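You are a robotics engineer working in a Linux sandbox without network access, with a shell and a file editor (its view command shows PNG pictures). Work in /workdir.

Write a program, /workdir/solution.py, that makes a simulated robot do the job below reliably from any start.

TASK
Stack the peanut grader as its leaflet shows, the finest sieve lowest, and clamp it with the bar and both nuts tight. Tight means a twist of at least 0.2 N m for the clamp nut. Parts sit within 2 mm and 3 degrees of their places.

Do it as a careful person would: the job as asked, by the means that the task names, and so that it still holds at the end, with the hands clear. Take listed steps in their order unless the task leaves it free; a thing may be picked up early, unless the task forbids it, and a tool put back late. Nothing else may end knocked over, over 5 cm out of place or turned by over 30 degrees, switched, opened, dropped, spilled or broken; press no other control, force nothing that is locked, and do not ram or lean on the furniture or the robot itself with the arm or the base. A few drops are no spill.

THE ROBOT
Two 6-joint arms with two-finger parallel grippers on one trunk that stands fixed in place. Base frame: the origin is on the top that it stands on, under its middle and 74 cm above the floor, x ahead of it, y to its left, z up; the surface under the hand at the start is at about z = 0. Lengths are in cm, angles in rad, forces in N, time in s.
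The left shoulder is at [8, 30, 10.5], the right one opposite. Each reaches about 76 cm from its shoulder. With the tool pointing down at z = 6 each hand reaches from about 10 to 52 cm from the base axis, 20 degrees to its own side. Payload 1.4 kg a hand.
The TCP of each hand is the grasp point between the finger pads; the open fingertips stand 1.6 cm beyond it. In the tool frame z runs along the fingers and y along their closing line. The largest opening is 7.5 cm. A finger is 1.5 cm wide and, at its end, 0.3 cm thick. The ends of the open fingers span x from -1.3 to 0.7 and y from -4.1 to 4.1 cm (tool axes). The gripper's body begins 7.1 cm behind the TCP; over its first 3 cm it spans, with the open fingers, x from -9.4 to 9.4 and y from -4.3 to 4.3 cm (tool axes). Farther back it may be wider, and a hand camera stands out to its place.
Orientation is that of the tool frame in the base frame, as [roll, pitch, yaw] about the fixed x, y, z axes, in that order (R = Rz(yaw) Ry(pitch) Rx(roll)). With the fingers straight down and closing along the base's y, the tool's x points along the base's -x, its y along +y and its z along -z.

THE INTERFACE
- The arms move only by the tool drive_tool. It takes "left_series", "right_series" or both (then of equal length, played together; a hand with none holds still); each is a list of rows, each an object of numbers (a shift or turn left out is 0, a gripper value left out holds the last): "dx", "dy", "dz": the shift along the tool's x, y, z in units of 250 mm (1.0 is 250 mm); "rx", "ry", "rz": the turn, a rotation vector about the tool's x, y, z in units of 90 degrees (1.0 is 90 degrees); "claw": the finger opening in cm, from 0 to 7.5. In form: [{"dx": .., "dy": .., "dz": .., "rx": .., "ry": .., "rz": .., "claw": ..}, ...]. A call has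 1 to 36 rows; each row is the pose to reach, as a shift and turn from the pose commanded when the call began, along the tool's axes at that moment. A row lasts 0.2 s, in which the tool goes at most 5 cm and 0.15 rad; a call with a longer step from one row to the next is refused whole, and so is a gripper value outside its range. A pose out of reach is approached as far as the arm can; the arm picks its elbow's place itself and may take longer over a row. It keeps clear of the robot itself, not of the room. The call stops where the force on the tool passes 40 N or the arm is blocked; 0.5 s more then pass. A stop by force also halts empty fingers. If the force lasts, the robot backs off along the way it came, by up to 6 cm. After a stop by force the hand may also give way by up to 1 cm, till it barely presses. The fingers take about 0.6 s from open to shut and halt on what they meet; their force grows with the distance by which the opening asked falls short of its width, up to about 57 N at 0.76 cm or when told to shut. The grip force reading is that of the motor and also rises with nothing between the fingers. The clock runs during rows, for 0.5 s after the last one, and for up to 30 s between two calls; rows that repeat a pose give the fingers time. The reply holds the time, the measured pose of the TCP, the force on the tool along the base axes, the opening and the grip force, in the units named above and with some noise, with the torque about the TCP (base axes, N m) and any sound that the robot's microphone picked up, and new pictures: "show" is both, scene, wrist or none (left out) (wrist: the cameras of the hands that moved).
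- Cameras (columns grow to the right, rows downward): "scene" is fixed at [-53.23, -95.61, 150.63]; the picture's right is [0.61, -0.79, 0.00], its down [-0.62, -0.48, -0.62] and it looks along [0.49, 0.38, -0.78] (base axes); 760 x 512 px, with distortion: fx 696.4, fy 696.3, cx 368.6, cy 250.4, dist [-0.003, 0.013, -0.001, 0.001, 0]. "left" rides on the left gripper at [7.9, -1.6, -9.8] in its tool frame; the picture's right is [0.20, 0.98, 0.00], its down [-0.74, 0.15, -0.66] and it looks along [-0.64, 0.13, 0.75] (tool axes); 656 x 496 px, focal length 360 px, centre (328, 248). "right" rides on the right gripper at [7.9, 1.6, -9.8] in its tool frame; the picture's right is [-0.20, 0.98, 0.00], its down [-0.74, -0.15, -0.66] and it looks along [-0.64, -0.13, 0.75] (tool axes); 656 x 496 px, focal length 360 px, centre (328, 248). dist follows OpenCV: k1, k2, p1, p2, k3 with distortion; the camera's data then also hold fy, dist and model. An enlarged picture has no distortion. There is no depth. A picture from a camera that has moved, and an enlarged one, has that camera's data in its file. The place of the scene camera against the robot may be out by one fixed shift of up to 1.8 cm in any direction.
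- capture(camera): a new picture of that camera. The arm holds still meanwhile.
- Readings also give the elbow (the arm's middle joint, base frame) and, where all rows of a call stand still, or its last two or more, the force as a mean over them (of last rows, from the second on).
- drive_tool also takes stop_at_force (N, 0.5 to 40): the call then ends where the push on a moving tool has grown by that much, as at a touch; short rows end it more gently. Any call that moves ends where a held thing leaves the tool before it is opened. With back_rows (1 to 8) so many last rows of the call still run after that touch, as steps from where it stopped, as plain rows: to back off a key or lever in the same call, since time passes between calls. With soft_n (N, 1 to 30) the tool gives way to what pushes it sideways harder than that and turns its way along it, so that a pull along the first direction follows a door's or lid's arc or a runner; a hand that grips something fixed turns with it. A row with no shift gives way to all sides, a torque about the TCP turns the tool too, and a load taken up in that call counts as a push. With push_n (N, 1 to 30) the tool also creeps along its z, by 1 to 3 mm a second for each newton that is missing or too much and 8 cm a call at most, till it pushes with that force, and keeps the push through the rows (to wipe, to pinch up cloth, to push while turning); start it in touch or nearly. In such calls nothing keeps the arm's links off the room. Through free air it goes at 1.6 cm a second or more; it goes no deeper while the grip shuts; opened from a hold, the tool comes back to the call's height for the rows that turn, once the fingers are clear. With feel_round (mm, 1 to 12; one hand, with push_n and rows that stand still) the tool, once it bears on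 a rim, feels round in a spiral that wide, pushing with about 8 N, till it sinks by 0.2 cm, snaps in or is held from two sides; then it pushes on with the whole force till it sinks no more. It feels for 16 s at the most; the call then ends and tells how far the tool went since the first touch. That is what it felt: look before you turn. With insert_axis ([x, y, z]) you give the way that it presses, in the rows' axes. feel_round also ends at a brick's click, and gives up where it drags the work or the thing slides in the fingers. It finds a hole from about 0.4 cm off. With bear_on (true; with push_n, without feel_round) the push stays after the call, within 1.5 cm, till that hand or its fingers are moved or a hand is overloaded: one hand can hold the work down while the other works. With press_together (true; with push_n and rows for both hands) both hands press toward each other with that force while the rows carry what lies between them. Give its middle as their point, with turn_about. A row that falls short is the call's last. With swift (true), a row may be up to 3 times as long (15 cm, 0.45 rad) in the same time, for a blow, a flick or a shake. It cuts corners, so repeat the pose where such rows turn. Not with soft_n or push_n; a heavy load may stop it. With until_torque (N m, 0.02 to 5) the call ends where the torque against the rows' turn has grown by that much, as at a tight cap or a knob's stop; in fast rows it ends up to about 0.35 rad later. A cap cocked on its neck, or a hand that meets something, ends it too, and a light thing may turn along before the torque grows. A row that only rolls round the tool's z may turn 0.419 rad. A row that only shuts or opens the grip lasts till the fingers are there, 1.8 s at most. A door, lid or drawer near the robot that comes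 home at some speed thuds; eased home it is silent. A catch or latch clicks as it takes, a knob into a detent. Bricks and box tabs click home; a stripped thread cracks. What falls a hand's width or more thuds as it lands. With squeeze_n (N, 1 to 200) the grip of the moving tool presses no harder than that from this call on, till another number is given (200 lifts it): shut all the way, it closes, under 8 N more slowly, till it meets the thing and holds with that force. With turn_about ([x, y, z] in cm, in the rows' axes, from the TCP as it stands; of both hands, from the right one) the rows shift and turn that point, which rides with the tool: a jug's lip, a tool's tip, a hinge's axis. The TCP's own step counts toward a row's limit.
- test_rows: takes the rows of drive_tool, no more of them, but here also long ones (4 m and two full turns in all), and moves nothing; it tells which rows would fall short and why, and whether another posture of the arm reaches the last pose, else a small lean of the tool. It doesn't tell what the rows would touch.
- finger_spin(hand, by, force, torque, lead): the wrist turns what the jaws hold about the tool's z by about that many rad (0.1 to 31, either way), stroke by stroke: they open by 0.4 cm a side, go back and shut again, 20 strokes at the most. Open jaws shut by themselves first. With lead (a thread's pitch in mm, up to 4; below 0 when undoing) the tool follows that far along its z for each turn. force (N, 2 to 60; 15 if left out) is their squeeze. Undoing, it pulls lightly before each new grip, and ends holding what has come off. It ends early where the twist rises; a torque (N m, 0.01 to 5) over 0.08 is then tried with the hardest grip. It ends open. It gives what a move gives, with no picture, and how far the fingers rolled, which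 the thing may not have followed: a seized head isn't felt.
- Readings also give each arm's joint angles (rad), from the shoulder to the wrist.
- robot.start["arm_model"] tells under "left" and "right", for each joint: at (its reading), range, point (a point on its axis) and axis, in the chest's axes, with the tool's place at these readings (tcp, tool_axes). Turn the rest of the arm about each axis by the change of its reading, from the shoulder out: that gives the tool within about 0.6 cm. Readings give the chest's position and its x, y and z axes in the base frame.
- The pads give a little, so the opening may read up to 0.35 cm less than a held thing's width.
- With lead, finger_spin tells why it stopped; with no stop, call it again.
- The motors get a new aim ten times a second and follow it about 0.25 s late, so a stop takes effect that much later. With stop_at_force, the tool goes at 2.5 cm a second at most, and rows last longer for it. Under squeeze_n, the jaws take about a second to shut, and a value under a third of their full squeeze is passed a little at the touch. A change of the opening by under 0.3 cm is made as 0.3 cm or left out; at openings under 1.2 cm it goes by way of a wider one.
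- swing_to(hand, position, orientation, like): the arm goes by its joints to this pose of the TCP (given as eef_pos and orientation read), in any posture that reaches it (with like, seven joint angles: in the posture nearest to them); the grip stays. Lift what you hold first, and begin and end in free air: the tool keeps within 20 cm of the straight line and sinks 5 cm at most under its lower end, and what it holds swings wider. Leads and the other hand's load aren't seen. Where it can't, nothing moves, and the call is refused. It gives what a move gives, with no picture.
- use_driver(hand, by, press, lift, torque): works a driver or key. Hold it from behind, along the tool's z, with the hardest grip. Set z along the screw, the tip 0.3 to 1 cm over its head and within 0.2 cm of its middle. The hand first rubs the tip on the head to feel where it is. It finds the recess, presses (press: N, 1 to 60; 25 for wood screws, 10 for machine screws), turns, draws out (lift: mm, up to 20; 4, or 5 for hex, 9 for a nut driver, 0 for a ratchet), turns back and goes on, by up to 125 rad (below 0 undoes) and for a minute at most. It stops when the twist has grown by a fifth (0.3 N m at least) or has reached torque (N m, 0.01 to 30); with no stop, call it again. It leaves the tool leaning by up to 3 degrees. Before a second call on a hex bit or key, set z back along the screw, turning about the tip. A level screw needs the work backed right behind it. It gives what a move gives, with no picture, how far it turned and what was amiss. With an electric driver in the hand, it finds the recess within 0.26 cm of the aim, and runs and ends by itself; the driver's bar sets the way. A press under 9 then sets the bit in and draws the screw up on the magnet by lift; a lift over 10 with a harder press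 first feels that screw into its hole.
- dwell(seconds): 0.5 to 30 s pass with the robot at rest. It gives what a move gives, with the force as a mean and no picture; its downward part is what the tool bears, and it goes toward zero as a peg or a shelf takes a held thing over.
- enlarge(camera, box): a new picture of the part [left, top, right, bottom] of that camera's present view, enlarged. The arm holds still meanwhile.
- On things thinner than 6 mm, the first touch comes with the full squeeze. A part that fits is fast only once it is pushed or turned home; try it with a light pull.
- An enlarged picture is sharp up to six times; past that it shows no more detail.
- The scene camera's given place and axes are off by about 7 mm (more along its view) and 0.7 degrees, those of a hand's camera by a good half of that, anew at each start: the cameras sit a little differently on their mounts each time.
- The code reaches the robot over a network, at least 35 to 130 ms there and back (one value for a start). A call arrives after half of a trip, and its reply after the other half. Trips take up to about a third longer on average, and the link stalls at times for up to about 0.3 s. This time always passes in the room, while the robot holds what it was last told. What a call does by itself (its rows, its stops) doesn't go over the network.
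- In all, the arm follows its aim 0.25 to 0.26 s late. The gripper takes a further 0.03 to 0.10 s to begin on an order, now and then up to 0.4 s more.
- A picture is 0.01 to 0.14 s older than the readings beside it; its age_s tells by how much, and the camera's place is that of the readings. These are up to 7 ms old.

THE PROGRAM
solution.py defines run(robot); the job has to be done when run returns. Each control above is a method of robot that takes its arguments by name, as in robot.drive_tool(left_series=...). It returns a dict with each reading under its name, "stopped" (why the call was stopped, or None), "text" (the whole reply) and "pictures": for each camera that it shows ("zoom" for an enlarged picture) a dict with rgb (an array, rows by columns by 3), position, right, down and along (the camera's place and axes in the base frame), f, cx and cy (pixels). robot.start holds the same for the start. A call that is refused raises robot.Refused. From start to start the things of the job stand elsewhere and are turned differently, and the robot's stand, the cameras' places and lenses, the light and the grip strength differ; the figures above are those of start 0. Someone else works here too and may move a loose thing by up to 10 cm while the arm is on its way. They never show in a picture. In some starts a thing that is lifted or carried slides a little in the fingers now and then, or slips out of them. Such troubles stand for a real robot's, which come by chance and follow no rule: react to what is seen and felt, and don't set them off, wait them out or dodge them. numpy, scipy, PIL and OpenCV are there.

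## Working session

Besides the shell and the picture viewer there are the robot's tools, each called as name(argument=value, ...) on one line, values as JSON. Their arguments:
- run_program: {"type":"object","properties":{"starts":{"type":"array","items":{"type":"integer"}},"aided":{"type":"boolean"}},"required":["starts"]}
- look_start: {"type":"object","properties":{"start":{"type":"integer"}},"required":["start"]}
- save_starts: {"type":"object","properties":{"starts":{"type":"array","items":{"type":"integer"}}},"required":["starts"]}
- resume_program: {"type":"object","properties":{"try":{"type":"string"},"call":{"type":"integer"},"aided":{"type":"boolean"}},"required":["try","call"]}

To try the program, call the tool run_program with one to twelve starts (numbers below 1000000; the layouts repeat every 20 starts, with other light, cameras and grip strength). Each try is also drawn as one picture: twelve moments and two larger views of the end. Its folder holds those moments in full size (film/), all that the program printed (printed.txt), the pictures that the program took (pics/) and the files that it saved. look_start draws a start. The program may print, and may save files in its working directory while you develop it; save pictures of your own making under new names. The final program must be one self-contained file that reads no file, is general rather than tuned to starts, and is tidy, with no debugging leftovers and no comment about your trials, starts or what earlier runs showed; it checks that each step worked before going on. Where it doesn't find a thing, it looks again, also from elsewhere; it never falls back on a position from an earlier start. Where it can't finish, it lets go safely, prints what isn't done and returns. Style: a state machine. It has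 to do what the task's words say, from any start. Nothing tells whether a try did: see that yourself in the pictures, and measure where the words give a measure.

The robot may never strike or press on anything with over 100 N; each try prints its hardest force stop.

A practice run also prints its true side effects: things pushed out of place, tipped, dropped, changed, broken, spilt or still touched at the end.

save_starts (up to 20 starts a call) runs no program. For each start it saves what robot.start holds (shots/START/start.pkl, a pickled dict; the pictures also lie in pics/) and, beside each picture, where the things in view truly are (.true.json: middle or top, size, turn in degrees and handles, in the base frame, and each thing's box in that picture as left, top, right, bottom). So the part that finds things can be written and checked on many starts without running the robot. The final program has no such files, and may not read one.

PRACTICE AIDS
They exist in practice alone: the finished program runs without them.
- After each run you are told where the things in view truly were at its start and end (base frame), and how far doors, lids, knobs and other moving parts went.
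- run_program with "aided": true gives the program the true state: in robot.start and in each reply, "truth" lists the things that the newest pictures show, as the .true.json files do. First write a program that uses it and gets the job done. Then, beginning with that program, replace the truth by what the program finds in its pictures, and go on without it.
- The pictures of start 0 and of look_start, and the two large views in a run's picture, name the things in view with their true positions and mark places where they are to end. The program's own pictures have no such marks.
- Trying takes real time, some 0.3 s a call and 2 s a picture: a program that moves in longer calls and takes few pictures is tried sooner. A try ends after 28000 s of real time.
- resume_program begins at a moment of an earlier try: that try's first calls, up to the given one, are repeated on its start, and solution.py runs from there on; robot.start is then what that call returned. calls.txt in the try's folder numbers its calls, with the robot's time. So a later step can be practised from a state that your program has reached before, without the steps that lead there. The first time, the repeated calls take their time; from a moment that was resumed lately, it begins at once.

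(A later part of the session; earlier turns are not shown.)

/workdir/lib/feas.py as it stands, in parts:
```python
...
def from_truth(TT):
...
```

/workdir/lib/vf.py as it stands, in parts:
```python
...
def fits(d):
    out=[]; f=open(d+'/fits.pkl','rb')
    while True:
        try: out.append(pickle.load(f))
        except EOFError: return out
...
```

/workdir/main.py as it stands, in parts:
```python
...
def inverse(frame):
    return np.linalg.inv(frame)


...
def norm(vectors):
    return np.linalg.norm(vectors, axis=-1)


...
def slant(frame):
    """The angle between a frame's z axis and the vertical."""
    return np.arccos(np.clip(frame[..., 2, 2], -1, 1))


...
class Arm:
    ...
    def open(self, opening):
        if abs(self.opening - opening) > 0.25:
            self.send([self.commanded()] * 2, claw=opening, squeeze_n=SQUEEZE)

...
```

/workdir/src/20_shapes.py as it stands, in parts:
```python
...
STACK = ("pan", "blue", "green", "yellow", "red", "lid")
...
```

run_program(starts=[60,62,83,70,78,86,87], aided=true)

```text
start 60: the program ran to its end; ended at 667 s after 347 calls; force stops 0; side effects: none; picture: runs/040_start60/film.png
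truly, at the start (base frame, cm): grader stand middle [35.7, -25.6, 11.4], turned -92.0 degrees; catch pan middle [26.8, -42.5, 2.9], turned -91.0 degrees; blue sieve middle [47.1, 1.8, 2.9], turned -96.0 degrees; green sieve middle [42.5, -58.5, 2.9], turned 142.0 degrees; yellow sieve middle [27.4, -8.5, 2.9], turned -91.0 degrees; red sieve middle [30.2, 4.9, 2.9], turned -91.0 degrees; grader lid middle [25.9, -58.3, 2.6], turned 142.0 degrees; clamp bar middle [23.1, -25.5, 1.8], turned -91.0 degrees; clamp nut middle [19.5, 1.8, 1.9], turned 116.0 degrees; clamp nut middle [35.3, -40.9, 1.9], turned -165.0 degrees; peanut grader board middle [35.6, -25.7, 0.6], turned -91.0 degrees; peanut grader leaflet middle [64.2, -30.0, 13.3], turned -90.0 degrees
truly, at the end (base frame, cm): grader stand middle [35.7, -25.6, 11.4], turned -92.0 degrees; catch pan middle [35.7, -25.7, 4.3], turned -24.0 degrees; blue sieve middle [35.7, -25.7, 7.1], turned -174.0 degrees; green sieve middle [35.7, -25.7, 9.8], turned -108.0 degrees; yellow sieve middle [35.6, -25.7, 12.6], turned -74.0 degrees; red sieve middle [35.7, -25.7, 15.3], turned -99.0 degrees; grader lid middle [35.7, -25.7, 17.8], turned -158.0 degrees; clamp bar middle [35.8, -25.5, 19.8], turned 88.0 degrees; clamp nut middle [19.5, 1.8, 1.9], turned 116.0 degrees; clamp nut middle [35.3, -40.9, 1.9], turned -165.0 degrees; peanut grader board middle [35.6, -25.7, 0.6], turned -91.0 degrees; peanut grader leaflet middle [64.2, -30.0, 13.3], turned -90.0 degrees
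mode 1
END pan [0.1 0.  1.4] blu [0.1 0.  4.2] gre [0.1 0.  6.9] yel [ 0.1 -0.1  9.7] red [ 0.1  0.  12.4] lid [ 0.1  0.  15.2] bar [-0.1  0.1 18. ] fir [-26.82 -17.15  -0.  ] sec [15.3   0.13 -0.  ]
built 7 tight 0 setbacks {} calls 347 t 666.9 cpu 86

start 62: the program ran to its end; ended at 1092 s after 593 calls; force stops 0; side effects: none; picture: runs/040_start62/film.png
truly, at the start (base frame, cm): grader stand middle [37.0, -15.0, 11.4], turned -90.0 degrees; catch pan middle [24.0, -36.1, 2.9], turned 9.0 degrees; blue sieve middle [45.4, 10.3, 2.9], turned -132.0 degrees; green sieve middle [47.4, -40.6, 2.9], turned -175.0 degrees; yellow sieve middle [19.3, 0.8, 2.8], turned 90.0 degrees; red sieve middle [26.4, 13.9, 2.9], turned -169.0 degrees; grader lid middle [26.4, -50.0, 2.6], turned 66.0 degrees; clamp bar middle [24.6, -17.0, 1.8], turned 113.0 degrees; clamp nut middle [36.9, 22.8, 1.9], turned 166.0 degrees; clamp nut middle [37.7, -32.3, 1.9], turned 45.0 degrees; peanut grader board middle [37.0, -15.0, 0.6], turned -90.0 degrees; peanut grader leaflet middle [64.2, -15.0, 13.3], turned -90.0 degrees
truly, at the end (base frame, cm): grader stand middle [37.0, -15.0, 11.4], turned -90.0 degrees; catch pan middle [37.0, -15.1, 4.3], turned 144.0 degrees; blue sieve middle [37.0, -15.2, 7.1], turned 163.0 degrees; green sieve middle [37.1, -15.2, 9.8], turned -94.0 degrees; yellow sieve middle [37.1, -15.1, 12.6], turned 3.0 degrees; red sieve middle [37.1, -15.1, 15.3], turned 171.0 degrees; grader lid middle [37.1, -15.0, 17.8], turned 165.0 degrees; clamp bar middle [37.1, -14.9, 19.8], turned 90.0 degrees; clamp nut middle [37.7, -32.3, 1.9], turned 45.0 degrees; peanut grader board middle [37.0, -15.0, 0.6], turned -90.0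 degrees
mode 0
END pan [0.1 0.  1.4] blu [0.2 0.  4.2] gre [0.2 0.1 6.9] yel [0.1 0.1 9.7] red [ 0.1  0.1 12.4] lid [ 0.   0.1 15.2] bar [-0.1  0.1 18. ] fir [17.3  0.7 -0. ]
built 7 tight 0 setbacks {'red': 7} calls 593 t 1091.7 cpu 114

start 83: the program ran to its end; ended at 907 s after 483 calls; force stops 0; side effects: none; picture: runs/040_start83/film.png
truly, at the start (base frame, cm): grader stand middle [40.1, -14.3, 11.4], turned -48.0 degrees; catch pan middle [20.4, -15.1, 2.9], turned -30.0 degrees; blue sieve middle [48.6, 15.0, 2.9], turned -99.0 degrees; green sieve middle [46.6, -49.0, 2.9], turned -52.0 degrees; yellow sieve middle [19.1, 1.1, 2.9], turned 163.0 degrees; red sieve middle [25.5, 16.5, 2.9], turned -166.0 degrees; grader lid middle [27.5, -38.9, 2.6], turned 94.0 degrees; clamp bar middle [15.6, -38.7, 0.6], turned -101.0 degrees; clamp nut middle [37.7, 15.6, 1.9], turned -121.0 degrees; clamp nut middle [38.0, -33.7, 1.9], turned 49.0 degrees; peanut grader board middle [35.1, -18.0, 0.6], turned -88.0 degrees; peanut grader leaflet middle [64.2, -20.0, 13.3], turned -90.0 degrees
truly, at the end (base frame, cm): grader stand middle [40.1, -14.2, 11.4], turned -48.0 degrees; catch pan middle [40.2, -14.2, 4.3], turned -16.0 degrees; blue sieve middle [40.2, -14.2, 7.1], turned -123.0 degrees; green sieve middle [40.2, -14.2, 9.8], turned -49.0 degrees; yellow sieve middle [40.1, -14.2, 12.6], turned 77.0 degrees; red sieve middle [40.0, -14.2, 15.3], turned 95.0 degrees; grader lid middle [40.0, -14.2, 17.8], turned 180.0 degrees; clamp bar middle [40.2, -14.2, 19.8], turned -48.0 degrees; clamp nut middle [37.7, 15.6, 1.9], turned -121.0 degrees; clamp nut middle [38.0, -33.7, 1.9], turned 49.0 degrees; peanut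 grader board middle [35.1, -18.0, 0.6], turned -88.0 degrees
mode 0
[419] feel_for_studs: the bar is not in the hand
END pan [0.07 0.07 1.4 ] blu [0.07 0.07 4.2 ] gre [0.07 0.07 6.9 ] yel [0.  0.  9.7] red [-0.07 -0.07 12.4 ] lid [-0.07 -0.07 15.2 ] bar [ 0.07  0.07 18.  ] fir [-23.75  18.16  -0.  ] sec [ 13.09 -14.61  -0.  ]
built 7 tight 0 setbacks {'blue': 1} calls 483 t 906.9 cpu 114

start 70: the program ran to its end; ended at 1697 s after 901 calls; force stops 0; side effects: none; picture: runs/040_start70/film.png
truly, at the start (base frame, cm): grader stand middle [43.9, 0.8, 11.4], turned -84.0 degrees; catch pan middle [24.1, -17.2, 2.9], turned 56.0 degrees; blue sieve middle [50.0, 29.8, 2.9], turned 145.0 degrees; green sieve middle [48.7, -34.6, 2.9], turned -105.0 degrees; yellow sieve middle [19.9, 16.8, 2.9], turned -63.0 degrees; red sieve middle [30.9, 39.1, 2.7], turned -109.0 degrees; grader lid middle [26.0, -37.4, 2.6], turned -13.0 degrees; clamp bar middle [26.2, 0.8, 1.8], turned -36.0 degrees; clamp nut middle [35.6, 16.3, 1.9], turned -125.0 degrees; clamp nut middle [47.6, -13.1, 1.9], turned 146.0 degrees; peanut grader board middle [35.0, 0.0, 0.6], turned -91.0 degrees; peanut grader leaflet middle [64.2, 0.0, 13.3], turned -90.0 degrees
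truly, at the end (base frame, cm): grader stand middle [43.9, 0.8, 11.4], turned -84.0 degrees; catch pan middle [43.9, 0.9, 4.3], turned 67.0 degrees; blue sieve middle [43.8, 0.9, 7.1], turned 87.0 degrees; green sieve middle [43.9, 0.9, 9.8], turned -26.0 degrees; yellow sieve middle [43.9, 0.9, 12.6], turned -98.0 degrees; red sieve middle [43.9, 0.8, 15.3], turned 176.0 degrees; grader lid middle [43.9, 0.8, 17.8], turned 62.0 degrees; clamp bar middle [45.6, 1.3, 19.8], turned 110.0 degrees; clamp nut middle [35.6, 16.3, 1.9], turned -125.0 degrees; clamp nut middle [47.6, -13.1, 1.9], turned 146.0 degrees; peanut grader leaflet middle [64.2, 0.0, 13.3], turned -90.0 degrees; peanut grader board middle [35.0, 0.0, 0.6], turned -91.0 degrees; new year tray board middle [56.0, -15.3, 62.6], turned -90.0 degrees
mode 1
[356] grasp: the fingers missed the bar
[365] grasp: the fingers missed the bar
[672] feel_for_studs: the bar does not go in
[900] feel_for_studs: the bar is not in the hand
END pan [-0.1   0.01  1.4 ] blu [-0.11 -0.09  4.2 ] gre [-0.1   0.01  6.9 ] yel [-0.1   0.01  9.7 ] red [-0.   0.  12.4] lid [-0.   0.  15.2] bar [-0.45  1.71 18.02] fir [-16.28  -6.63  -0.  ] sec [14.21  2.23 -0.  ]
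built 6 tight 0 setbacks {'green': 1, 'yellow': 1, 'bar': 9} calls 901 t 1696.4 cpu 164

start 78: the program ran to its end; ended at 643 s after 347 calls; force stops 0; side effects: none; picture: runs/040_start78/film.png
truly, at the start (base frame, cm): grader stand middle [36.0, -20.3, 11.4], turned -90.0 degrees; catch pan middle [20.5, -39.0, 2.9], turned -95.0 degrees; blue sieve middle [50.2, 18.3, 2.5], turned -137.0 degrees; green sieve middle [41.5, -46.9, 2.9], turned -179.0 degrees; yellow sieve middle [27.5, -3.2, 2.9], turned -90.0 degrees; red sieve middle [29.8, 12.1, 2.9], turned -60.0 degrees; grader lid middle [23.9, -54.1, 2.6], turned 171.0 degrees; clamp bar middle [19.6, -16.3, 1.8], turned 146.0 degrees; clamp nut middle [19.5, 8.9, 1.9], turned -16.0 degrees; clamp nut middle [36.5, -33.5, 1.9], turned -50.0 degrees; peanut grader board middle [36.0, -20.3, 0.6], turned -90.0 degrees
truly, at the end (base frame, cm): grader stand middle [36.0, -20.3, 11.4], turned -90.0 degrees; catch pan middle [36.0, -20.2, 4.3], turned 64.0 degrees; blue sieve middle [35.9, -20.2, 7.1], turned -179.0 degrees; green sieve middle [36.0, -20.2, 9.8], turned -76.0 degrees; yellow sieve middle [35.9, -20.2, 12.6], turned -74.0 degrees; red sieve middle [36.0, -20.2, 15.3], turned -57.0 degrees; grader lid middle [36.0, -20.2, 17.8], turned -130.0 degrees; clamp bar middle [35.9, -20.2, 19.8], turned 90.0 degrees; clamp nut middle [19.5, 8.9, 1.9], turned -16.0 degrees; clamp nut middle [36.5, -33.5, 1.9], turned -50.0 degrees; peanut grader board middle [36.0, -20.3, 0.6], turned -90.0 degrees
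mode 1
[5] lift_hands: the right hand does not reach that far
END pan [-0.1  0.   1.4] blu [-0.1 -0.1  4.2] gre [-0.1  0.   6.9] yel [-0.1 -0.1  9.7] red [-0.1  0.  12.4] lid [-0.1  0.  15.2] bar [-0.1 -0.1 18. ] fir [-29.2 -16.5  -0. ] sec [13.2  0.5 -0. ]
built 7 tight 0 setbacks {} calls 347 t 642.8 cpu 86

start 86: the program ran to its end; ended at 1093 s after 380 calls; force stops 0; side effects: none; picture: runs/040_start86/film.png
truly, at the start (base frame, cm): grader stand middle [44.4, 0.1, 11.4], turned -96.0 degrees; catch pan middle [28.5, -17.0, 2.9], turned -90.0 degrees; blue sieve middle [52.2, 35.7, 2.7], turned 166.0 degrees; green sieve middle [45.0, -26.3, 2.9], turned -74.0 degrees; yellow sieve middle [30.9, 7.7, 2.9], turned 90.0 degrees; red sieve middle [25.7, 33.8, 2.9], turned -157.0 degrees; grader lid middle [27.9, -37.8, 2.6], turned -116.0 degrees; clamp bar middle [13.7, 4.8, 0.6], turned -110.0 degrees; clamp nut middle [40.4, 14.1, 1.9], turned 169.0 degrees; clamp nut middle [31.2, -27.6, 1.9], turned 156.0 degrees; peanut grader board middle [37.0, 0.0, 0.6], turned -90.0 degrees; peanut grader leaflet middle [64.7, -1.4, 13.3], turned -90.0 degrees
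truly, at the end (base frame, cm): grader stand middle [44.4, 0.1, 11.4], turned -96.0 degrees; catch pan middle [44.4, 0.1, 4.3], turned -62.0 degrees; blue sieve middle [52.2, 35.7, 2.7], turned 166.0 degrees; green sieve middle [44.3, 0.0, 9.8], turned -23.0 degrees; yellow sieve middle [44.3, 0.1, 7.1], turned 92.0 degrees; red sieve middle [25.7, 33.8, 2.9], turned -157.0 degrees; grader lid middle [27.9, -37.8, 2.6], turned -116.0 degrees; clamp bar middle [13.7, 4.8, 0.6], turned -110.0 degrees; clamp nut middle [40.4, 14.1, 1.9], turned 170.0 degrees; clamp nut middle [31.2, -27.6, 1.9], turned 156.0 degrees; peanut grader board middle [37.0, 0.0, 0.6], turned -90.0 degrees; peanut grader leaflet middle [64.7, -1.4, 13.3], turned -90.0 degrees
mode 2
[67] grasp: right arm: stopped in row 4 (right hand): the held thing left the tool; the commanded pose is now the measured one
[215] find: the yellow is nowhere to be seen
[247] find: the yellow is nowhere to be seen
[280] find: the yellow is nowhere to be seen
[313] find: the yellow is nowhere to be seen
[345] find: the yellow is nowhere to be seen
[378] find: the yellow is nowhere to be seen
END pan [0.  0.  1.4] blu [-36.19   3.77  -0.18] gre [ 0.11 -0.09  6.9 ] yel [ 0.01 -0.1   4.2 ] red [-31.56 -22.12  -0.  ] lid [ 39.42 -12.45   0.  ] bar [ -1.47 -31.02  -1.2 ] fir [-13.51  -5.44  -0.  ] sec [ 28.93 -10.23  -0.  ]
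built 3 tight 0 setbacks {} calls 380 t 1093.2 cpu 197

start 87: the program ran to its end; ended at 820 s after 436 calls; force stops 0; side effects: none; picture: runs/040_start87/film.png
truly, at the start (base frame, cm): grader stand middle [42.0, 1.1, 11.4], turned -91.0 degrees; catch pan middle [25.1, -18.6, 2.9], turned -180.0 degrees; blue sieve middle [43.7, 40.1, 2.9], turned -104.0 degrees; green sieve middle [37.4, -18.1, 2.9], turned -178.0 degrees; yellow sieve middle [20.0, 18.2, 2.9], turned 118.0 degrees; red sieve middle [21.3, 35.8, 2.9], turned -91.0 degrees; grader lid middle [26.7, -33.1, 2.5], turned -151.0 degrees; clamp bar middle [24.4, -0.3, 1.8], turned 46.0 degrees; clamp nut middle [34.6, 16.2, 1.9], turned 0.0 degrees; clamp nut middle [46.8, -17.8, 1.9], turned 178.0 degrees; peanut grader board middle [33.4, 5.3, 0.6], turned -92.0 degrees; peanut grader leaflet middle [63.9, 7.2, 13.3], turned -91.0 degrees
truly, at the end (base frame, cm): grader stand middle [42.0, 1.1, 11.4], turned -91.0 degrees; catch pan middle [41.9, 1.0, 4.3], turned -134.0 degrees; blue sieve middle [41.9, 1.0, 7.1], turned -179.0 degrees; green sieve middle [41.8, 1.0, 9.8], turned -141.0 degrees; yellow sieve middle [41.8, 1.0, 12.6], turned 92.0 degrees; red sieve middle [41.9, 1.1, 15.3], turned 164.0 degrees; grader lid middle [41.9, 1.1, 17.8], turned -94.0 degrees; clamp bar middle [42.0, 1.1, 19.8], turned 88.0 degrees; clamp nut middle [34.6, 16.2, 1.9], turned 0.0 degrees; clamp nut middle [46.9, -17.8, 1.9], turned 178.0 degrees
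mode 2
END pan [ 0.1 -0.1  1.4] blu [ 0.1 -0.1  4.2] gre [ 0.1 -0.2  6.9] yel [ 0.1 -0.2  9.7] red [ 0.  -0.1 12.4] lid [ 0.  -0.1 15.2] bar [ 0.  0. 18.] fir [-14.97  -7.66  -0.  ] sec [18.81  5.23 -0.  ]
built 7 tight 0 setbacks {'red': 1, 'bar': 1} calls 436 t 819.7 cpu 94
```

```bash
cd /workdir; grep -v settle runs/040_start86/log.txt | awk '/^take_stock/{f=1} /^choose blue/{f=0} f' | grep -vE "^        fit .* (pan|stand|board|posts|first|second|lid|bar|red|green)" | cut -c1-250 | head -120
```

```text
take_stock None [39] t=102 cpu=14 real=108
        fit 91 s4 blue ev 1.04 cl 1.09 m 0.40 seen 0.61 step [ 0.18  0.68 -0.13] [-0.04  1.18  0.  ]
        fit 92 s4 blue ev 1.10 cl 1.18 m 0.44 seen 0.62 step [ 0.05 -0.02 -0.12] [-0.62  1.3  -0.  ]
        fit 93 s20 blue ev 1.51 cl 1.80 m 0.45 seen 1.00 step [-0.09 -0.4  -0.24] [-1.48  2.69  0.  ]
        fit 94 s7 blue ev 0.96 cl 1.13 m 0.46 seen 0.59 step [ 0.02 -0.21 -0.24] [-2.26  3.35  0.01]
        fit 95 s24 blue ev 1.01 cl 2.31 m 0.74 seen 1.00 step [ 0.11  0.24 -0.17] [-0.21  0.5  -0.  ]
        fit 96 s24 blue ev 1.01 cl 2.34 m 0.76 seen 1.00 step [ 0.03 -0.01 -0.04] [-0.09  0.01  0.  ]
        fit 97 s14 blue ev 0.98 cl 2.40 m 0.82 seen 1.00 step [ 0.04  0.12 -0.03] [ 0.19 -0.27 -0.  ]
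        fit 98 s8 blue ev 1.04 cl 2.27 m 0.70 seen 1.00 step [-0.29 -0.59 -0.37] [-0.01  0.94  0.  ]
        fit 99 s7 blue ev 1.03 cl 2.45 m 0.82 seen 1.00 step [0.34 0.5  0.03] [-0.2  -0.04 -0.  ]
        fit 100 s7 blue ev 1.03 cl 2.44 m 0.82 seen 1.00 step [-0.01 -0.    0.01] [-0.05  0.03  0.  ]
        fit 101 s9 blue ev 1.05 cl 2.51 m 0.85 seen 1.00 step [0.19 0.17 0.06] [0.19 0.   0.  ]
        fit 102 s4 blue ev 0.66 cl 1.32 m 0.74 seen 0.57 step [-0.23  0.05 -0.12] [-0.64 -0.45 -0.  ]
        fit 103 s25 blue ev 0.75 cl 2.08 m 0.82 seen 0.90 step [-0.24 -0.05 -0.01] [-0.31  0.56 -0.  ]
        fit 104 s25 blue ev 0.74 cl 2.08 m 0.82 seen 0.90 step [-0.01  0.    0.01] [-0.04  0.1   0.  ]
        fit 105 s24 blue ev 0.94 cl 2.29 m 0.87 seen 0.89 step [-0.07 -0.25  0.06] [-0.16  0.26 -0.  ]
        fit 106 s7 blue ev 0.43 cl 1.35 m 0.84 seen 0.61 step [-0.04  0.01 -0.05] [-0.1   0.16  0.  ]
        fit 107 s22 blue ev 0.94 cl 1.94 m 0.54 seen 1.00 step [-0.02 -0.44 -0.05] [-0.11  0.52  0.  ]
        fit 108 s22 blue ev 0.95 cl 1.96 m 0.55 seen 1.00 step [-0. -0. -0.] [-0.08  0.33  0.  ]
        fit 109 s20 blue ev 0.65 cl 1.52 m 0.78 seen 0.67 step [0.33 0.16 0.12] [ 0.22 -0.62 -0.  ]
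        fit 110 s4 blue ev 0.36 cl 0.77 m 0.50 seen 0.44 step [ 0.23  0.33 -0.01] [-1.07  0.23  0.  ]
        fit 111 s8 blue ev 0.33 cl 0.96 m 0.29 seen 1.00 step [-1.2   1.11 -0.32] [0.43 0.11 0.  ]
        fit 112 s8 blue ev 0.37 cl 1.09 m 0.35 seen 1.00 step [ 0.43 -0.29 -0.33] [1.08 1.49 0.  ]
        fit 113 s23 blue ev 0.24 cl 0.85 m 0.32 seen 0.91 step [ 1.5  -0.7   0.02] [0.08 0.06 0.  ]
        fit 114 s24 blue ev 0.25 cl 0.61 m 0.54 seen 0.36 step [ 1.51 -0.01  0.14] [ 0.25  0.28 -0.  ]
        fit 115 s8 blue ev 0.39 cl 1.08 m 0.34 seen 1.00 step [-0.86  1.3  -0.32] [-7.87  2.94 -0.01]
        fit 116 s8 blue ev 0.41 cl 1.12 m 0.35 seen 1.00 step [ 0.1  -0.1  -0.15] [-0.75  0.33 -0.  ]
        fit 117 s23 blue ev 0.47 cl 1.20 m 0.42 seen 0.91 step [ 1.37 -0.85  0.1 ] [ 1.36  0.67 -0.  ]
        fit 118 s24 blue ev 0.27 cl 0.61 m 0.53 seen 0.37 step [1.24 0.06 0.09] [-0.64 -0.91 -0.  ]
        fit 147 s25 yellow ev 0.75 cl 2.08 m 0.82 seen 0.90 step [-0.24 -0.05 -0.01] [-0.31  0.56 -0.  ]
        fit 148 s25 yellow ev 0.74 cl 2.08 m 0.82 seen 0.90 step [-0.01  0.    0.01] [-0.04  0.1   0.  ]
        fit 149 s24 yellow ev 0.94 cl 2.29 m 0.87 seen 0.89 step [-0.07 -0.25  0.06] [-0.16  0.26 -0.  ]
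        fit 150 s7 yellow ev 0.43 cl 1.36 m 0.85 seen 0.61 step [-0.04  0.01 -0.05] [-0.11  0.16  0.  ]
        fit 151 s22 yellow ev 0.93 cl 1.93 m 0.54 seen 1.00 step [-0.02 -0.45 -0.05] [-0.06  0.48  0.  ]
        fit 152 s22 yellow ev 0.95 cl 1.99 m 0.57 seen 1.00 step [ 0.    0.01 -0.  ] [-0.09  0.35  0.  ]
        fit 153 s20 yellow ev 0.64 cl 1.52 m 0.78 seen 0.67 step [0.33 0.17 0.11] [ 0.2  -0.61 -0.  ]
        fit 154 s4 yellow ev 0.35 cl 0.80 m 0.56 seen 0.44 step [ 0.23  0.32 -0.01] [-1.06  0.16 -0.  ]
        fit 155 s4 yellow ev 0.43 cl 0.92 m 0.39 seen 0.61 step [ 0.18  0.68 -0.13] [-0.01  1.14  0.  ]
        fit 156 s4 yellow ev 0.46 cl 1.05 m 0.47 seen 0.62 step [ 0.05 -0.02 -0.12] [-0.48  1.24 -0.  ]
        fit 157 s20 yellow ev 0.87 cl 1.89 m 0.55 seen 1.00 step [-0.13 -0.4  -0.16] [-1.91  2.82 -0.  ]
        fit 158 s7 yellow ev 0.54 cl 1.30 m 0.69 seen 0.60 step [ 0.09  0.18 -0.02] [-2.18  1.36  0.  ]
        fit 159 s8 yellow ev 0.32 cl 0.96 m 0.30 seen 1.00 step [-1.25  1.13 -0.27] [ 0.52  0.01 -0.  ]
        fit 160 s8 yellow ev 0.33 cl 0.99 m 0.32 seen 1.00 step [ 0.05 -0.02 -0.07] [ 0.15 -0.21  0.  ]
        fit 161 s23 yellow ev 0.33 cl 0.98 m 0.36 seen 0.91 step [ 1.68 -1.07 -0.15] [ 0.81  0.34 -0.  ]
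        fit 162 s24 yellow ev 0.20 cl 0.50 m 0.38 seen 0.38 step [ 1.14 -0.05  0.09] [-0.3   0.43  0.  ]
        fit 163 s8 yellow ev 0.31 cl 0.97 m 0.31 seen 1.00 step [-1.25  1.16 -0.22] [-7.74  2.33 -0.01]
        fit 164 s8 yellow ev 0.41 cl 1.13 m 0.35 seen 1.00 step [ 0.41  0.09 -0.16] [-0.66  0.93  0.  ]
        fit 165 s23 yellow ev 0.44 cl 1.37 m 0.57 seen 0.91 step [ 1.64 -0.58 -0.13] [ 4.59  3.61 -0.  ]
        fit 166 s24 yellow ev 0.26 cl 0.62 m 0.55 seen 0.37 step [1.6  0.24 0.09] [-0.57 -0.21  0.  ]
        fit 167 s23 yellow ev 0.03 cl 0.29 m 0.21 seen 0.55 step [-0.62  0.18  0.03] [ 0.08 -0.07 -0.  ]
        fit 168 s23 yellow ev 0.03 cl 0.28 m 0.21 seen 0.55 step [-0.    0.    0.01] [ 0.09 -0.01 -0.  ]
        fit 169 s24 yellow ev 0.06 cl 0.23 m 0.26 seen 0.30 step [-0.46 -0.72  0.15] [-0.1  -0.45 -0.  ]
        fit 170 s21 yellow ev 0.05 cl -0.01 m 0.07 seen 0.19 step [ 0.12 -0.03  0.  ] [-0.   -0.01 -0.  ]
        fit 171 s7 yellow ev -0.12 cl 0.35 m 0.21 seen 0.93 step [ 0.86 -0.56  0.08] [ 0.2   0.11 -0.  ]
        fit 172 s7 yellow ev -0.12 cl 0.30 m 0.18 seen 0.93 step [-0.05  0.04  0.  ] [ 0.25 -0.04  0.  ]
        fit 173 s4 yellow ev -0.06 cl 0.13 m 0.14 seen 0.70 step [-0.83 -0.75 -0.02] [ 0.2  -0.08 -0.  ]
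        fit 174 s9 yellow ev 0.07 cl 0.50 m 0.30 seen 0.69 step [-0.86  1.11 -0.09] [-0.06  0.74 -0.  ]
        fit 175 s7 yellow ev 1.58 cl 2.39 m 0.85 seen 0.91 step [ 1.02  1.04 -1.36] [14.83 -9.46 -5.07]
        fit 176 s7 yellow ev 1.32 cl 1.88 m 0.88 seen 0.68 step [ 0.05  0.01 -0.09] [ 0.26 -0.13  0.05]
        fit 177 s9 yellow ev 1.87 cl 2.68 m 0.82 seen 1.00 step [0.2  0.16 0.03] [ 0.32 -0.22 -0.33]
        fit 178 s10 yellow ev 0.67 cl 1.08 m 0.92 seen 0.39 step [-0.23  0.15 -0.04] [ 0.21 -0.07  0.  ]
        fit 179 s7 yellow ev 0.87 cl 1.12 m 0.43 seen 0.65 step [ 1.28  0.92 -1.48] [-6.68  6.15  7.07]
        fit 180 s7 yellow ev 0.86 cl 1.31 m 0.61 seen 0.66 step [ 0.15  0.04 -0.21] [-8.63  5.17 -1.92]
        fit 181 s9 yellow ev 0.73 cl 1.14 m 0.66 seen 0.53 step [0.19 0.49 0.18] [-3.24 -6.96  0.75]
        fit 182 s10 yellow ev 0.40 cl 0.54 m 0.82 seen 0.20 step [-0.06 -0.16  0.4 ] [-0.31  2.53  0.12]
        fit 183 s7 yellow ev 1.55 cl 2.34 m 0.88 seen 0.85 step [ 1.56  1.04 -1.38] [15.29  9.22  0.42]
        fit 184 s7 yellow ev 1.30 cl 1.80 m 0.86 seen 0.66 step [ 0.05  0.01 -0.09] [ 0.13 -0.08  0.06]
        fit 185 s9 yellow ev 1.84 cl 2.69 m 0.85 seen 0.99 step [0.21 0.16 0.03] [ 0.28 -0.14  0.37]
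        fit 186 s4 yellow ev 0.64 cl 0.83 m 0.80 seen 0.31 step [-0.19  0.08 -0.03] [-1.16 -1.38  0.09]
        fit 187 s7 yellow ev 1.63 cl 2.39 m 0.82 seen 0.90 step [ 0.78  1.5  -1.39] [ -0.44 -17.82  -0.94]
        fit 188 s7 yellow ev 1.31 cl 1.79 m 0.87 seen 0.65 step [ 0.04  0.   -0.08] [ 0.12 -0.09  0.03]
        fit 189 s9 yellow ev 1.90 cl 2.69 m 0.84 seen 0.99 step [0.21 0.17 0.03] [ 0.35 -0.18 -0.33]
        fit 190 s10 yellow ev 0.56 cl 0.85 m 1.00 seen 0.28 step [-0.26  0.13 -0.03] [ 0.07 -0.22 -0.  ]
        fit 191 s7 yellow ev 0.81 cl 1.22 m 0.72 seen 0.53 step [ 1.17  1.42 -1.68] [ 0.48 13.09  0.98]
        fit 192 s7 yellow ev 0.70 cl 0.96 m 0.73 seen 0.39 step [-0.07  0.2   0.06] [-2.57  0.52 -0.31]
        fit 193 s9 yellow ev 0.69 cl 0.89 m 0.48 seen 0.46 step [0.17 0.54 0.24] [-1.73  0.34 -0.49]
        fit 194 s10 yellow ev -1.00 cl -1.00 m 0.00 seen 0.00 step [-0.3   0.2   0.24] [-4.98  4.13 -0.25]
        fit 195 s7 yellow ev 0.92 cl 1.33 m 0.62 seen 0.62 step [ 1.41  1.11 -1.68] [10.86  2.24 -0.01]
        fit 196 s7 yellow ev 0.83 cl 1.20 m 0.60 seen 0.56 step [-0.    0.02  0.01] [ 0.6   3.4  -1.72]
        fit 197 s9 yellow ev 0.64 cl 1.03 m 0.73 seen 0.45 step [0.29 0.38 0.16] [ 4.36 -1.97 -1.02]
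        fit 198 s10 yellow ev 0.30 cl 0.46 m 0.81 seen 0.18 step [-0.39 -0.23 -0.11] [ 2.11  3.95 -1.43]
        fit 199 s25 yellow ev 0.68 cl 1.96 m 0.80 seen 0.88 step [-0.3  -0.05  0.05] [-0.05  0.68  3.84]
        fit 200 s25 yellow ev 0.74 cl 2.06 m 0.81 seen 0.90 step [ 0.02  0.   -0.02] [-0.15  0.02  0.03]
        fit 201 s24 yellow ev 0.91 cl 2.30 m 0.89 seen 0.89 step [-0.06 -0.26  0.09] [-0.29  1.01 -0.74]
        fit 202 s7 yellow ev 0.42 cl 1.38 m 0.85 seen 0.62 step [-0.02  0.01 -0.12] [-0.11 -0.58  0.01]
        fit 203 s7 yellow ev 1.57 cl 2.30 m 0.84 seen 0.85 step [ 0.83  1.5  -1.38] [-0.42 18.06  0.45]
        fit 204 s7 yellow ev 1.30 cl 1.76 m 0.84 seen 0.65 step [ 0.04  0.01 -0.08] [0.17 0.03 0.02]
        fit 205 s9 yellow ev 1.90 cl 2.67 m 0.85 seen 0.97 step [0.18 0.15 0.06] [ 0.38  0.01 -0.5 ]
        fit 206 s10 yellow ev 0.64 cl 1.04 m 0.97 seen 0.36 step [-0.23  0.14 -0.05] [ 0.15  0.   -0.  ]
        fit 207 s7 yellow ev 1.57 cl 2.30 m 0.86 seen 0.85 step [ 1.53  0.95 -1.34] [-15.76   9.27   0.12]
        fit 208 s7 yellow ev 1.37 cl 1.85 m 0.81 seen 0.70 step [ 0.06  0.02 -0.1 ] [ 0.09 -0.14  0.02]
        fit 209 s9 yellow ev 1.83 cl 2.65 m 0.83 seen 0.99 step [0.22 0.16 0.01] [ 0.15 -0.22  0.11]
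        fit 210 s4 yellow ev 0.80 cl 1.07 m 0.77 seen 0.41 step [-0.18  0.13  0.01] [-1.36 -1.17  0.02]
        fit 211 s7 yellow ev 0.89 cl 1.25 m 0.68 seen 0.56 step [ 1.21 -1.56 -1.82] [-0.55 10.55  1.04]
        fit 212 s7 yellow ev 0.78 cl 0.98 m 0.71 seen 0.39 step [-0.05  0.22  0.02] [-0.8   0.11 -0.13]
        fit 213 s9 yellow ev 0.55 cl 0.72 m 0.50 seen 0.40 step [0.08 0.47 0.44] [-1.13  6.38 -0.37]
        fit 214 s4 yellow ev 0.33 cl 0.65 m 0.73 seen 0.30 step [-0.56 -0.16  0.12] [-1.16  6.47 -1.23]
   stand [-0.1  -0.28 -0.05] board [-0.23 -0.53  0.  ] blue [-21.18 -28.05   0.3 ] green [-0.32 -0.38 -0.24] red [-0.24 -0.3  -0.08] lid [-0.91 -0.61 -0.14] pan [-0.34 -0.34  0.06] bar [-0.15  0.16 -0.09] first nut [-0.03 -0.08 -0.01] second nut [-0.
choose None [58] t=155 cpu=50 real=259
        fit 393 s29 blue ev 1.10 cl 2.30 m 0.67 seen 1.00 step [-0.26 -0.04 -0.06] [-0.05  0.27  0.  ]
reach pan [59] t=155 cpu=51 real=277
    plan pan right lean 40 side 1.0 pick 25 place [60. 40.] final True goal [44.3  -0.18  2.6 ] slant 0
        fit 406 s30 blue ev 0.70 cl 1.85 m 0.91 seen 0.72 step [-0.04 -0.23 -0.15] [0.13 0.05 0.  ]
grasp pan [62] t=198 cpu=52 real=286
    shut [66] 0.35
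      [67 drive_tool] stopped in row 4 (right hand): the held thing left the tool; the commanded pose is now the measured one stopped in row 4 (right hand): the held thing left the tool; the commanded pose is now the measured one
  TROUBLE right arm: stopped in row 4 (right hand): the held thing left the tool; the commanded pose is now the measured one
recover pan [67] t=206 cpu=52 real=297
choose pan [70] t=210 cpu=52 real=301
        fit 414 s33 blue ev 1.09 cl 2.26 m 0.65 seen 1.00 step [-0.27 -0.04 -0.07] [-0.08  0.3   0.  ]
find pan [72] t=216 cpu=52 real=307
        fit 421 s37 yellow ev 0.68 cl 1.63 m 0.76 seen 0.75 step [0.44 0.62 0.08] [-0.11  0.12  0.  ]
        fit 422 s37 yellow ev 0.69 cl 1.61 m 0.73 seen 0.75 step [-0.02  0.01  0.04] [-0.03  0.08  0.  ]
        fit 423 s38 yellow ev 0.81 cl 1.87 m 0.79 seen 0.80 step [-0.03 -0.45 -0.02] [-0.53  0.09  0.  ]
        fit 424 s36 yellow ev 0.89 cl 2.18 m 0.73 seen 1.00 step [-0.2   0.14 -0.09] [-0.07 -0.04  0.  ]
        fit 425 s37 yellow ev 0.66 cl 1.61 m 0.75 seen 0.75 step [0.35 0.64 0.2 ] [-0.2   0.46  3.21]
        fit 426 s37 yellow ev 0.70 cl 1.63 m 0.72 seen 0.76 step [ 0.04 -0.   -0.04] [-0.07 -0.13 -0.32]
        fit 427 s38 yellow ev 0.79 cl 1.82 m 0.76 seen 0.80 step [ 0.02 -0.49 -0.08] [-0.61 -0.17 -0.95]
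        fit 428 s36 yellow ev 0.88 cl 2.11 m 0.70 seen 1.00 step [-0.17  0.05 -0.18] [ 0.1  -0.15  0.01]
        fit 429 s37 yellow ev 0.35 cl 1.35 m 0.60 seen 0.83 step [0.38 0.64 1.05] [ -7.91 -10.08   1.6 ]
```

```bash
cd /workdir; sed -n '/^def ring_shape/,/^def [a-z_]*shape/p' src/20_shapes.py | head -60; cat > lib/colstat.py <<'P'
import sys,glob,pickle; sys.path.insert(0,'/workdir/lib')
from dev import *
from collections import defaultdict
R=defaultdict(list)
for d in sorted(glob.glob('/workdir/runs/03[7-9]*')+glob.glob('/workdir/runs/04*')):
    try: f=open(d+'/fits.pkl','rb')
    except: continue
    cache={}; i=-1
    while True:
        try: sid,cam,scene,names,cov,frame,shapes,fit=pickle.load(f); i+=1
        except EOFError: break
        if len(names)>1 or names[0] not in STACK or fit.matched<.45 or fit.seen<.2: continue
        if sid not in cache:
            S=pickle.load(open(f'{d}/s{sid}.pkl','rb')); cache[sid]=(from_truth(S['truth']) if S['truth'] else {},S['hand'],S['extra'] and S['extra']['load'])
        L,hand,load=cache[sid]; n=names[0]
        piv=scene[n] if frame is None else frame
        T=fit.frame@inverse(piv)@scene[n]
        near=[(norm(L[k][:3,3]-T[:3,3]),k) for k in STACK if k in L]
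        if not near or min(near)[0]>1.8 or slant(T)>.6: continue
        k=min(near)[1]; C=(fit.evidence-fit.sharpness)/.75/fit.seen
        kind='scene' if hand=='scene' else 'hand' if load and load[0]==n else 'stack' if T[2,3]>2.3 else 'board'
        R[n,kind,k==n].append((C,fit.evidence/fit.seen,d[-11:],i,k))
for key in sorted(R):
    v=np.array([x[:2] for x in R[key]]); w=sorted(R[key],reverse=not key[2])[0]
    print(key,len(v),'C',np.percentile(v[:,0],[0,1,5,50,95,99,100]),'ev',np.percentile(v[:,1],[1,50,99]),w[2:])
P
python lib/colstat.py
```

```text
def ring_shape(colour):
    wall = Tube(4.71, 5.0, SKIRT, RING_HEIGHT)
    faces = [circle(radius, z, 16) for radius in (4.69, 5.0) for z in (1.3, 2.7)]
    return Shape([wall, Tube(0, 4.6, 0, SKIRT)],
                 [circle(4.98, 3.38, 56), circle(4.72, 3.31, 56), circle(5.0, 0.68, 32), circle(4.6, 0.1, 48), circle(4.7, 1.0, 32)],
                 [(wall, 10)],
                 {colour: np.vstack(faces), "not " + colour: circle(5.9, 0, 20)},
                 np.vstack([rim_balls(z, 0.6) for z in (0.6, 2.8)]), RING_HEIGHT, 5.0)


def lid_shape():
('blue', 'board', False) 490 C [-0.48 -0.42 -0.37 -0.25 -0.19 -0.09  0.14] ev [0.58 0.97 1.11] ('039_start63', 112, 'pan')
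('blue', 'board', True) 202 C [-0.07  0.12  0.21  0.43  0.65  0.76  0.95] ev [1.33 1.64 1.98] ('037_start11', 103, 'blue')
('blue', 'hand', False) 15 C [-0.29 -0.28 -0.27 -0.22 -0.21 -0.21 -0.21] ev [1.04 1.06 1.09] ('040_start86', 527, 'yellow')
('blue', 'hand', True) 344 C [0.18 0.22 0.29 0.56 0.77 0.84 1.02] ev [1.46 1.8  2.16] ('037_start11', 484, 'blue')
('blue', 'scene', False) 3 C [-0.25 -0.25 -0.25 -0.25 -0.25 -0.25 -0.25] ev [1.09 1.09 1.1 ] ('040_start86', 393, 'yellow')
('blue', 'scene', True) 44 C [0.24 0.26 0.41 0.49 0.57 0.57 0.57] ev [1.42 1.75 1.8 ] ('039_start66', 339, 'blue')
('blue', 'stack', False) 1 C [-0.29 -0.29 -0.29 -0.29 -0.29 -0.29 -0.29] ev [1.03 1.03 1.03] ('040_start86', 539, 'yellow')
('blue', 'stack', True) 28 C [0.37 0.37 0.39 0.56 0.72 0.75 0.75] ev [1.62 1.79 2.02] ('040_start83', 486, 'blue')
('green', 'board', False) 414 C [-0.48 -0.43 -0.37 -0.25 -0.18 -0.01  0.14] ev [0.5  0.96 1.15] ('039_start63', 132, 'pan')
('green', 'board', True) 261 C [0.19 0.23 0.33 0.5  0.61 0.66 0.73] ev [1.34 1.73 1.92] ('037_start16', 170, 'green')
('green', 'hand', True) 376 C [0.35 0.37 0.46 0.61 0.8  0.85 0.94] ev [1.61 1.85 2.18] ('038_start15', 456, 'green')
('green', 'scene', True) 71 C [0.11 0.12 0.21 0.35 0.69 0.84 0.87] ev [1.44 1.62 1.93] ('040_start83', 392, 'green')
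('green', 'stack', True) 27 C [0.39 0.39 0.39 0.57 0.68 0.72 0.74] ev [1.6  1.78 1.97] ('038_start10', 573, 'green')
('lid', 'board', False) 16 C [-0.25 -0.25 -0.24  0.19  0.25  0.27  0.27] ev [0.31 0.7  0.87] ('039_start50', 255, 'pan')
('lid', 'board', True) 294 C [-0.02  0.27  0.4   0.96  1.16  1.3   1.43] ev [1.4  2.23 2.58] ('040_start70', 513, 'lid')
('lid', 'hand', True) 297 C [0.52 0.77 0.88 1.14 1.44 1.48 1.52] ev [1.91 2.26 2.7 ] ('039_start66', 636, 'lid')
('lid', 'scene', True) 115 C [-0.37  0.07  0.14  0.86  1.14  1.22  1.24] ev [1.36 2.12 2.43] ('037_start14', 489, 'lid')
('lid', 'stack', False) 1 C [0.08 0.08 0.08 0.08 0.08 0.08 0.08] ev [0.7 0.7 0.7] ('/038_start0', 209, 'pan')
('lid', 'stack', True) 36 C [0.63 0.67 0.74 0.91 1.08 1.09 1.1 ] ev [1.84 2.12 2.35] ('040_start83', 687, 'lid')
('pan', 'board', False) 13 C [-0.39 -0.36 -0.26 -0.03  0.3   0.44  0.48] ev [0.86 1.18 1.67] ('039_start66', 241, 'green')
('pan', 'board', True) 297 C [-0.35 -0.24 -0.19  0.13  0.47  0.61  0.64] ev [0.91 1.24 1.86] ('037_start15', 390, 'pan')
('pan', 'hand', True) 342 C [-0.6  -0.49 -0.38 -0.05  0.41  0.61  0.7 ] ev [0.7  1.17 1.81] ('040_start78', 419, 'pan')
('pan', 'scene', True) 22 C [0.04 0.04 0.06 0.24 0.44 0.45 0.45] ev [0.76 1.21 1.69] ('037_start11', 350, 'pan')
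('pan', 'stack', True) 23 C [-0.25 -0.23 -0.13  0.06  0.17  0.21  0.22] ev [0.95 1.2  1.38] ('040_start70', 421, 'pan')
('red', 'board', False) 182 C [-0.48 -0.43 -0.4  -0.25  0.1   0.18  0.36] ev [0.43 0.86 1.46] ('039_start66', 177, 'green')
('red', 'board', True) 274 C [0.33 0.38 0.48 0.61 0.73 0.84 0.86] ev [1.47 1.81 2.05] ('/038_start3', 171, 'red')
('red', 'hand', True) 321 C [0.5  0.55 0.62 0.76 0.88 0.93 0.96] ev [1.71 2.01 2.23] ('/038_start3', 582, 'red')
('red', 'scene', True) 177 C [0.44 0.44 0.53 0.59 0.64 0.65 0.65] ev [1.62 1.86 1.92] ('040_start60', 338, 'red')
('red', 'stack', True) 44 C [0.47 0.48 0.51 0.65 0.81 0.84 0.85] ev [1.71 1.93 2.14] ('037_start10', 581, 'red')
('yellow', 'board', False) 514 C [-0.48 -0.42 -0.36 -0.25  0.02  0.21  0.35] ev [0.49 0.94 1.42] ('040_start86', 775, 'red')
('yellow', 'board', True) 313 C [-0.25 -0.23  0.07  0.44  0.65  0.74  0.83] ev [1.02 1.67 2.02] ('040_start70', 186, 'yellow')
('yellow', 'hand', True) 423 C [0.06 0.22 0.27 0.51 0.81 0.84 0.88] ev [1.41 1.8  2.16] ('039_start50', 558, 'yellow')
('yellow', 'scene', True) 99 C [-0.23 -0.18 -0.11  0.36  0.55  0.56  0.56] ev [0.31 1.65 1.82] ('/037_start0', 422, 'yellow')
('yellow', 'stack', False) 13 C [-0.46 -0.45 -0.41 -0.27 -0.15 -0.13 -0.13] ev [0.66 0.8  1.04] ('040_start86', 1037, 'green')
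('yellow', 'stack', True) 36 C [0.15 0.2  0.3  0.5  0.69 0.69 0.69] ev [1.45 1.77 2.  ] ('/038_start0', 522, 'yellow')
```

```bash
cd /workdir; cat lib/refit.py; cat lib/vf.py; sed -n '/^def lid_shape/,$p' src/20_shapes.py | grep -n "SHAPES" -A4 | head -20
```

```text
"""refit.py RUN ids...: the logged fits with the present code"""
import sys; sys.path.insert(0,'/workdir/lib')
from vf import *
d=rundir(sys.argv[1]); F=fits(d)
for i in map(int,sys.argv[2:]):
    sid,cam,scene,names,cov,frame,shapes,fit=F[i]; sh=load_shot(d,sid,cam)
    for _ in range(2):
        f=locate(sh,scene,names,cov,frame,shapes or SHAPES)
        print(i,names[0],f'was m {fit.matched:.2f} {fit.step[:3]}  now ev {f.evidence:.2f} cl {f.closeness:.2f} m {f.matched:.2f} seen {f.seen:.2f}',f.step[:3],f.step[3:]/DEG)
"""usage: vf.py RUN [-c] fit ids | sID ...   (-c: crop round the fit)"""
import sys,glob; sys.path.insert(0,'/workdir/lib')
from dv import *
def rundir(r):
    g=sorted(glob.glob(f'/workdir/runs/{r}*')); return g[-1]
def fits(d):
    out=[]; f=open(d+'/fits.pkl','rb')
    while True:
        try: out.append(pickle.load(f))
        except EOFError: return out
def load_shot(d,sid,cam):
    s=pickle.load(open(f'{d}/s{sid}.pkl','rb')); rgb=cv2.imdecode(s['jpg'],1)
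    sh=Shot(dict(rgb=rgb,f=s['f'],cx=s['c'][0],cy=s['c'][1]),cam,s['gains']); sh.free=np.unpackbits(s['free'])[:rgb.shape[0]*rgb.shape[1]].reshape(rgb.shape[:2]); sh.meta=s; return sh
def picture(d,F,i,crop=False,raw=False):
    sid,cam,scene,names,cov,frame,shapes,fit=F[i]; shapes=shapes or SHAPES; sh=load_shot(d,sid,cam)
    fr=scene[names[0]] if frame is None else frame; mv=nudged(fr,fit.step)@inverse(fr)
    after=scene|{n:mv@scene[n] for n in names}
    im=bright(sh.rgb); im=(im*(0.75+0.25*sh.free[...,None])).astype(np.uint8)
    if not raw:
        im=draw(sh,scene,names,im,(0,255,255),shapes,8); im=draw(sh,after,names,im,(255,0,255),shapes,12)
    if crop:
        uv=Overlay(sh,{n:after[n] for n in names},names,np.zeros(3),shapes).project(np.zeros(6))[1]
        uv=np.clip(uv,0,im.shape[1::-1]); c=(uv.min(0)+uv.max(0))/2; h=max(np.ptp(uv,axis=0).max()*0.7,40)
        k=250/h; im=cv2.warpAffine(im,np.array([[k,0,250-k*c[0]],[0,k,250-k*c[1]]]),(500,500),flags=cv2.INTER_CUBIC)
    return im,f'{i} s{sid} {names[0]} ev{fit.evidence:.2f} m{fit.matched:.2f} s{fit.seen:.2f}'
if __name__=='__main__':
    d=rundir(sys.argv[1]); F=fits(d); a=[x for x in sys.argv[2:] if not x.startswith('-')]; ims=[]; L=[]
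    for x in a:
        if x[0]=='s': im,l=bright(load_shot(d,int(x[1:]),np.eye(4)).rgb),x
        else: im,l=picture(d,F,int(x),'-c' in sys.argv,'-r' in sys.argv)
        ims.append(im); L.append(l)
    cols=min(len(ims),3 if '-c' in sys.argv or len(ims)>4 else 2); w=max(i.shape[1] for i in ims)*cols
    sheet(ims,'/workdir/view/a.png',cols,min(1,1600/w),L)
60:SHAPES = {"board": board_shape(), "stand": stand_shape(), "posts": posts_shape(), "pan": ring_shape("steel"),
61-          "lid": lid_shape(), "bar": bar_shape(),
62-          **{name: ring_shape(name) for name in SIEVES}, **{name: nut_shape() for name in NUTS}}
63-
64-
--
71:    return apply(frame, SHAPES[name].height / 2 * UP)
72-
73-
74-def edge_gap(board, points):
75-    """How far inside the board's edge the points lie."""
```

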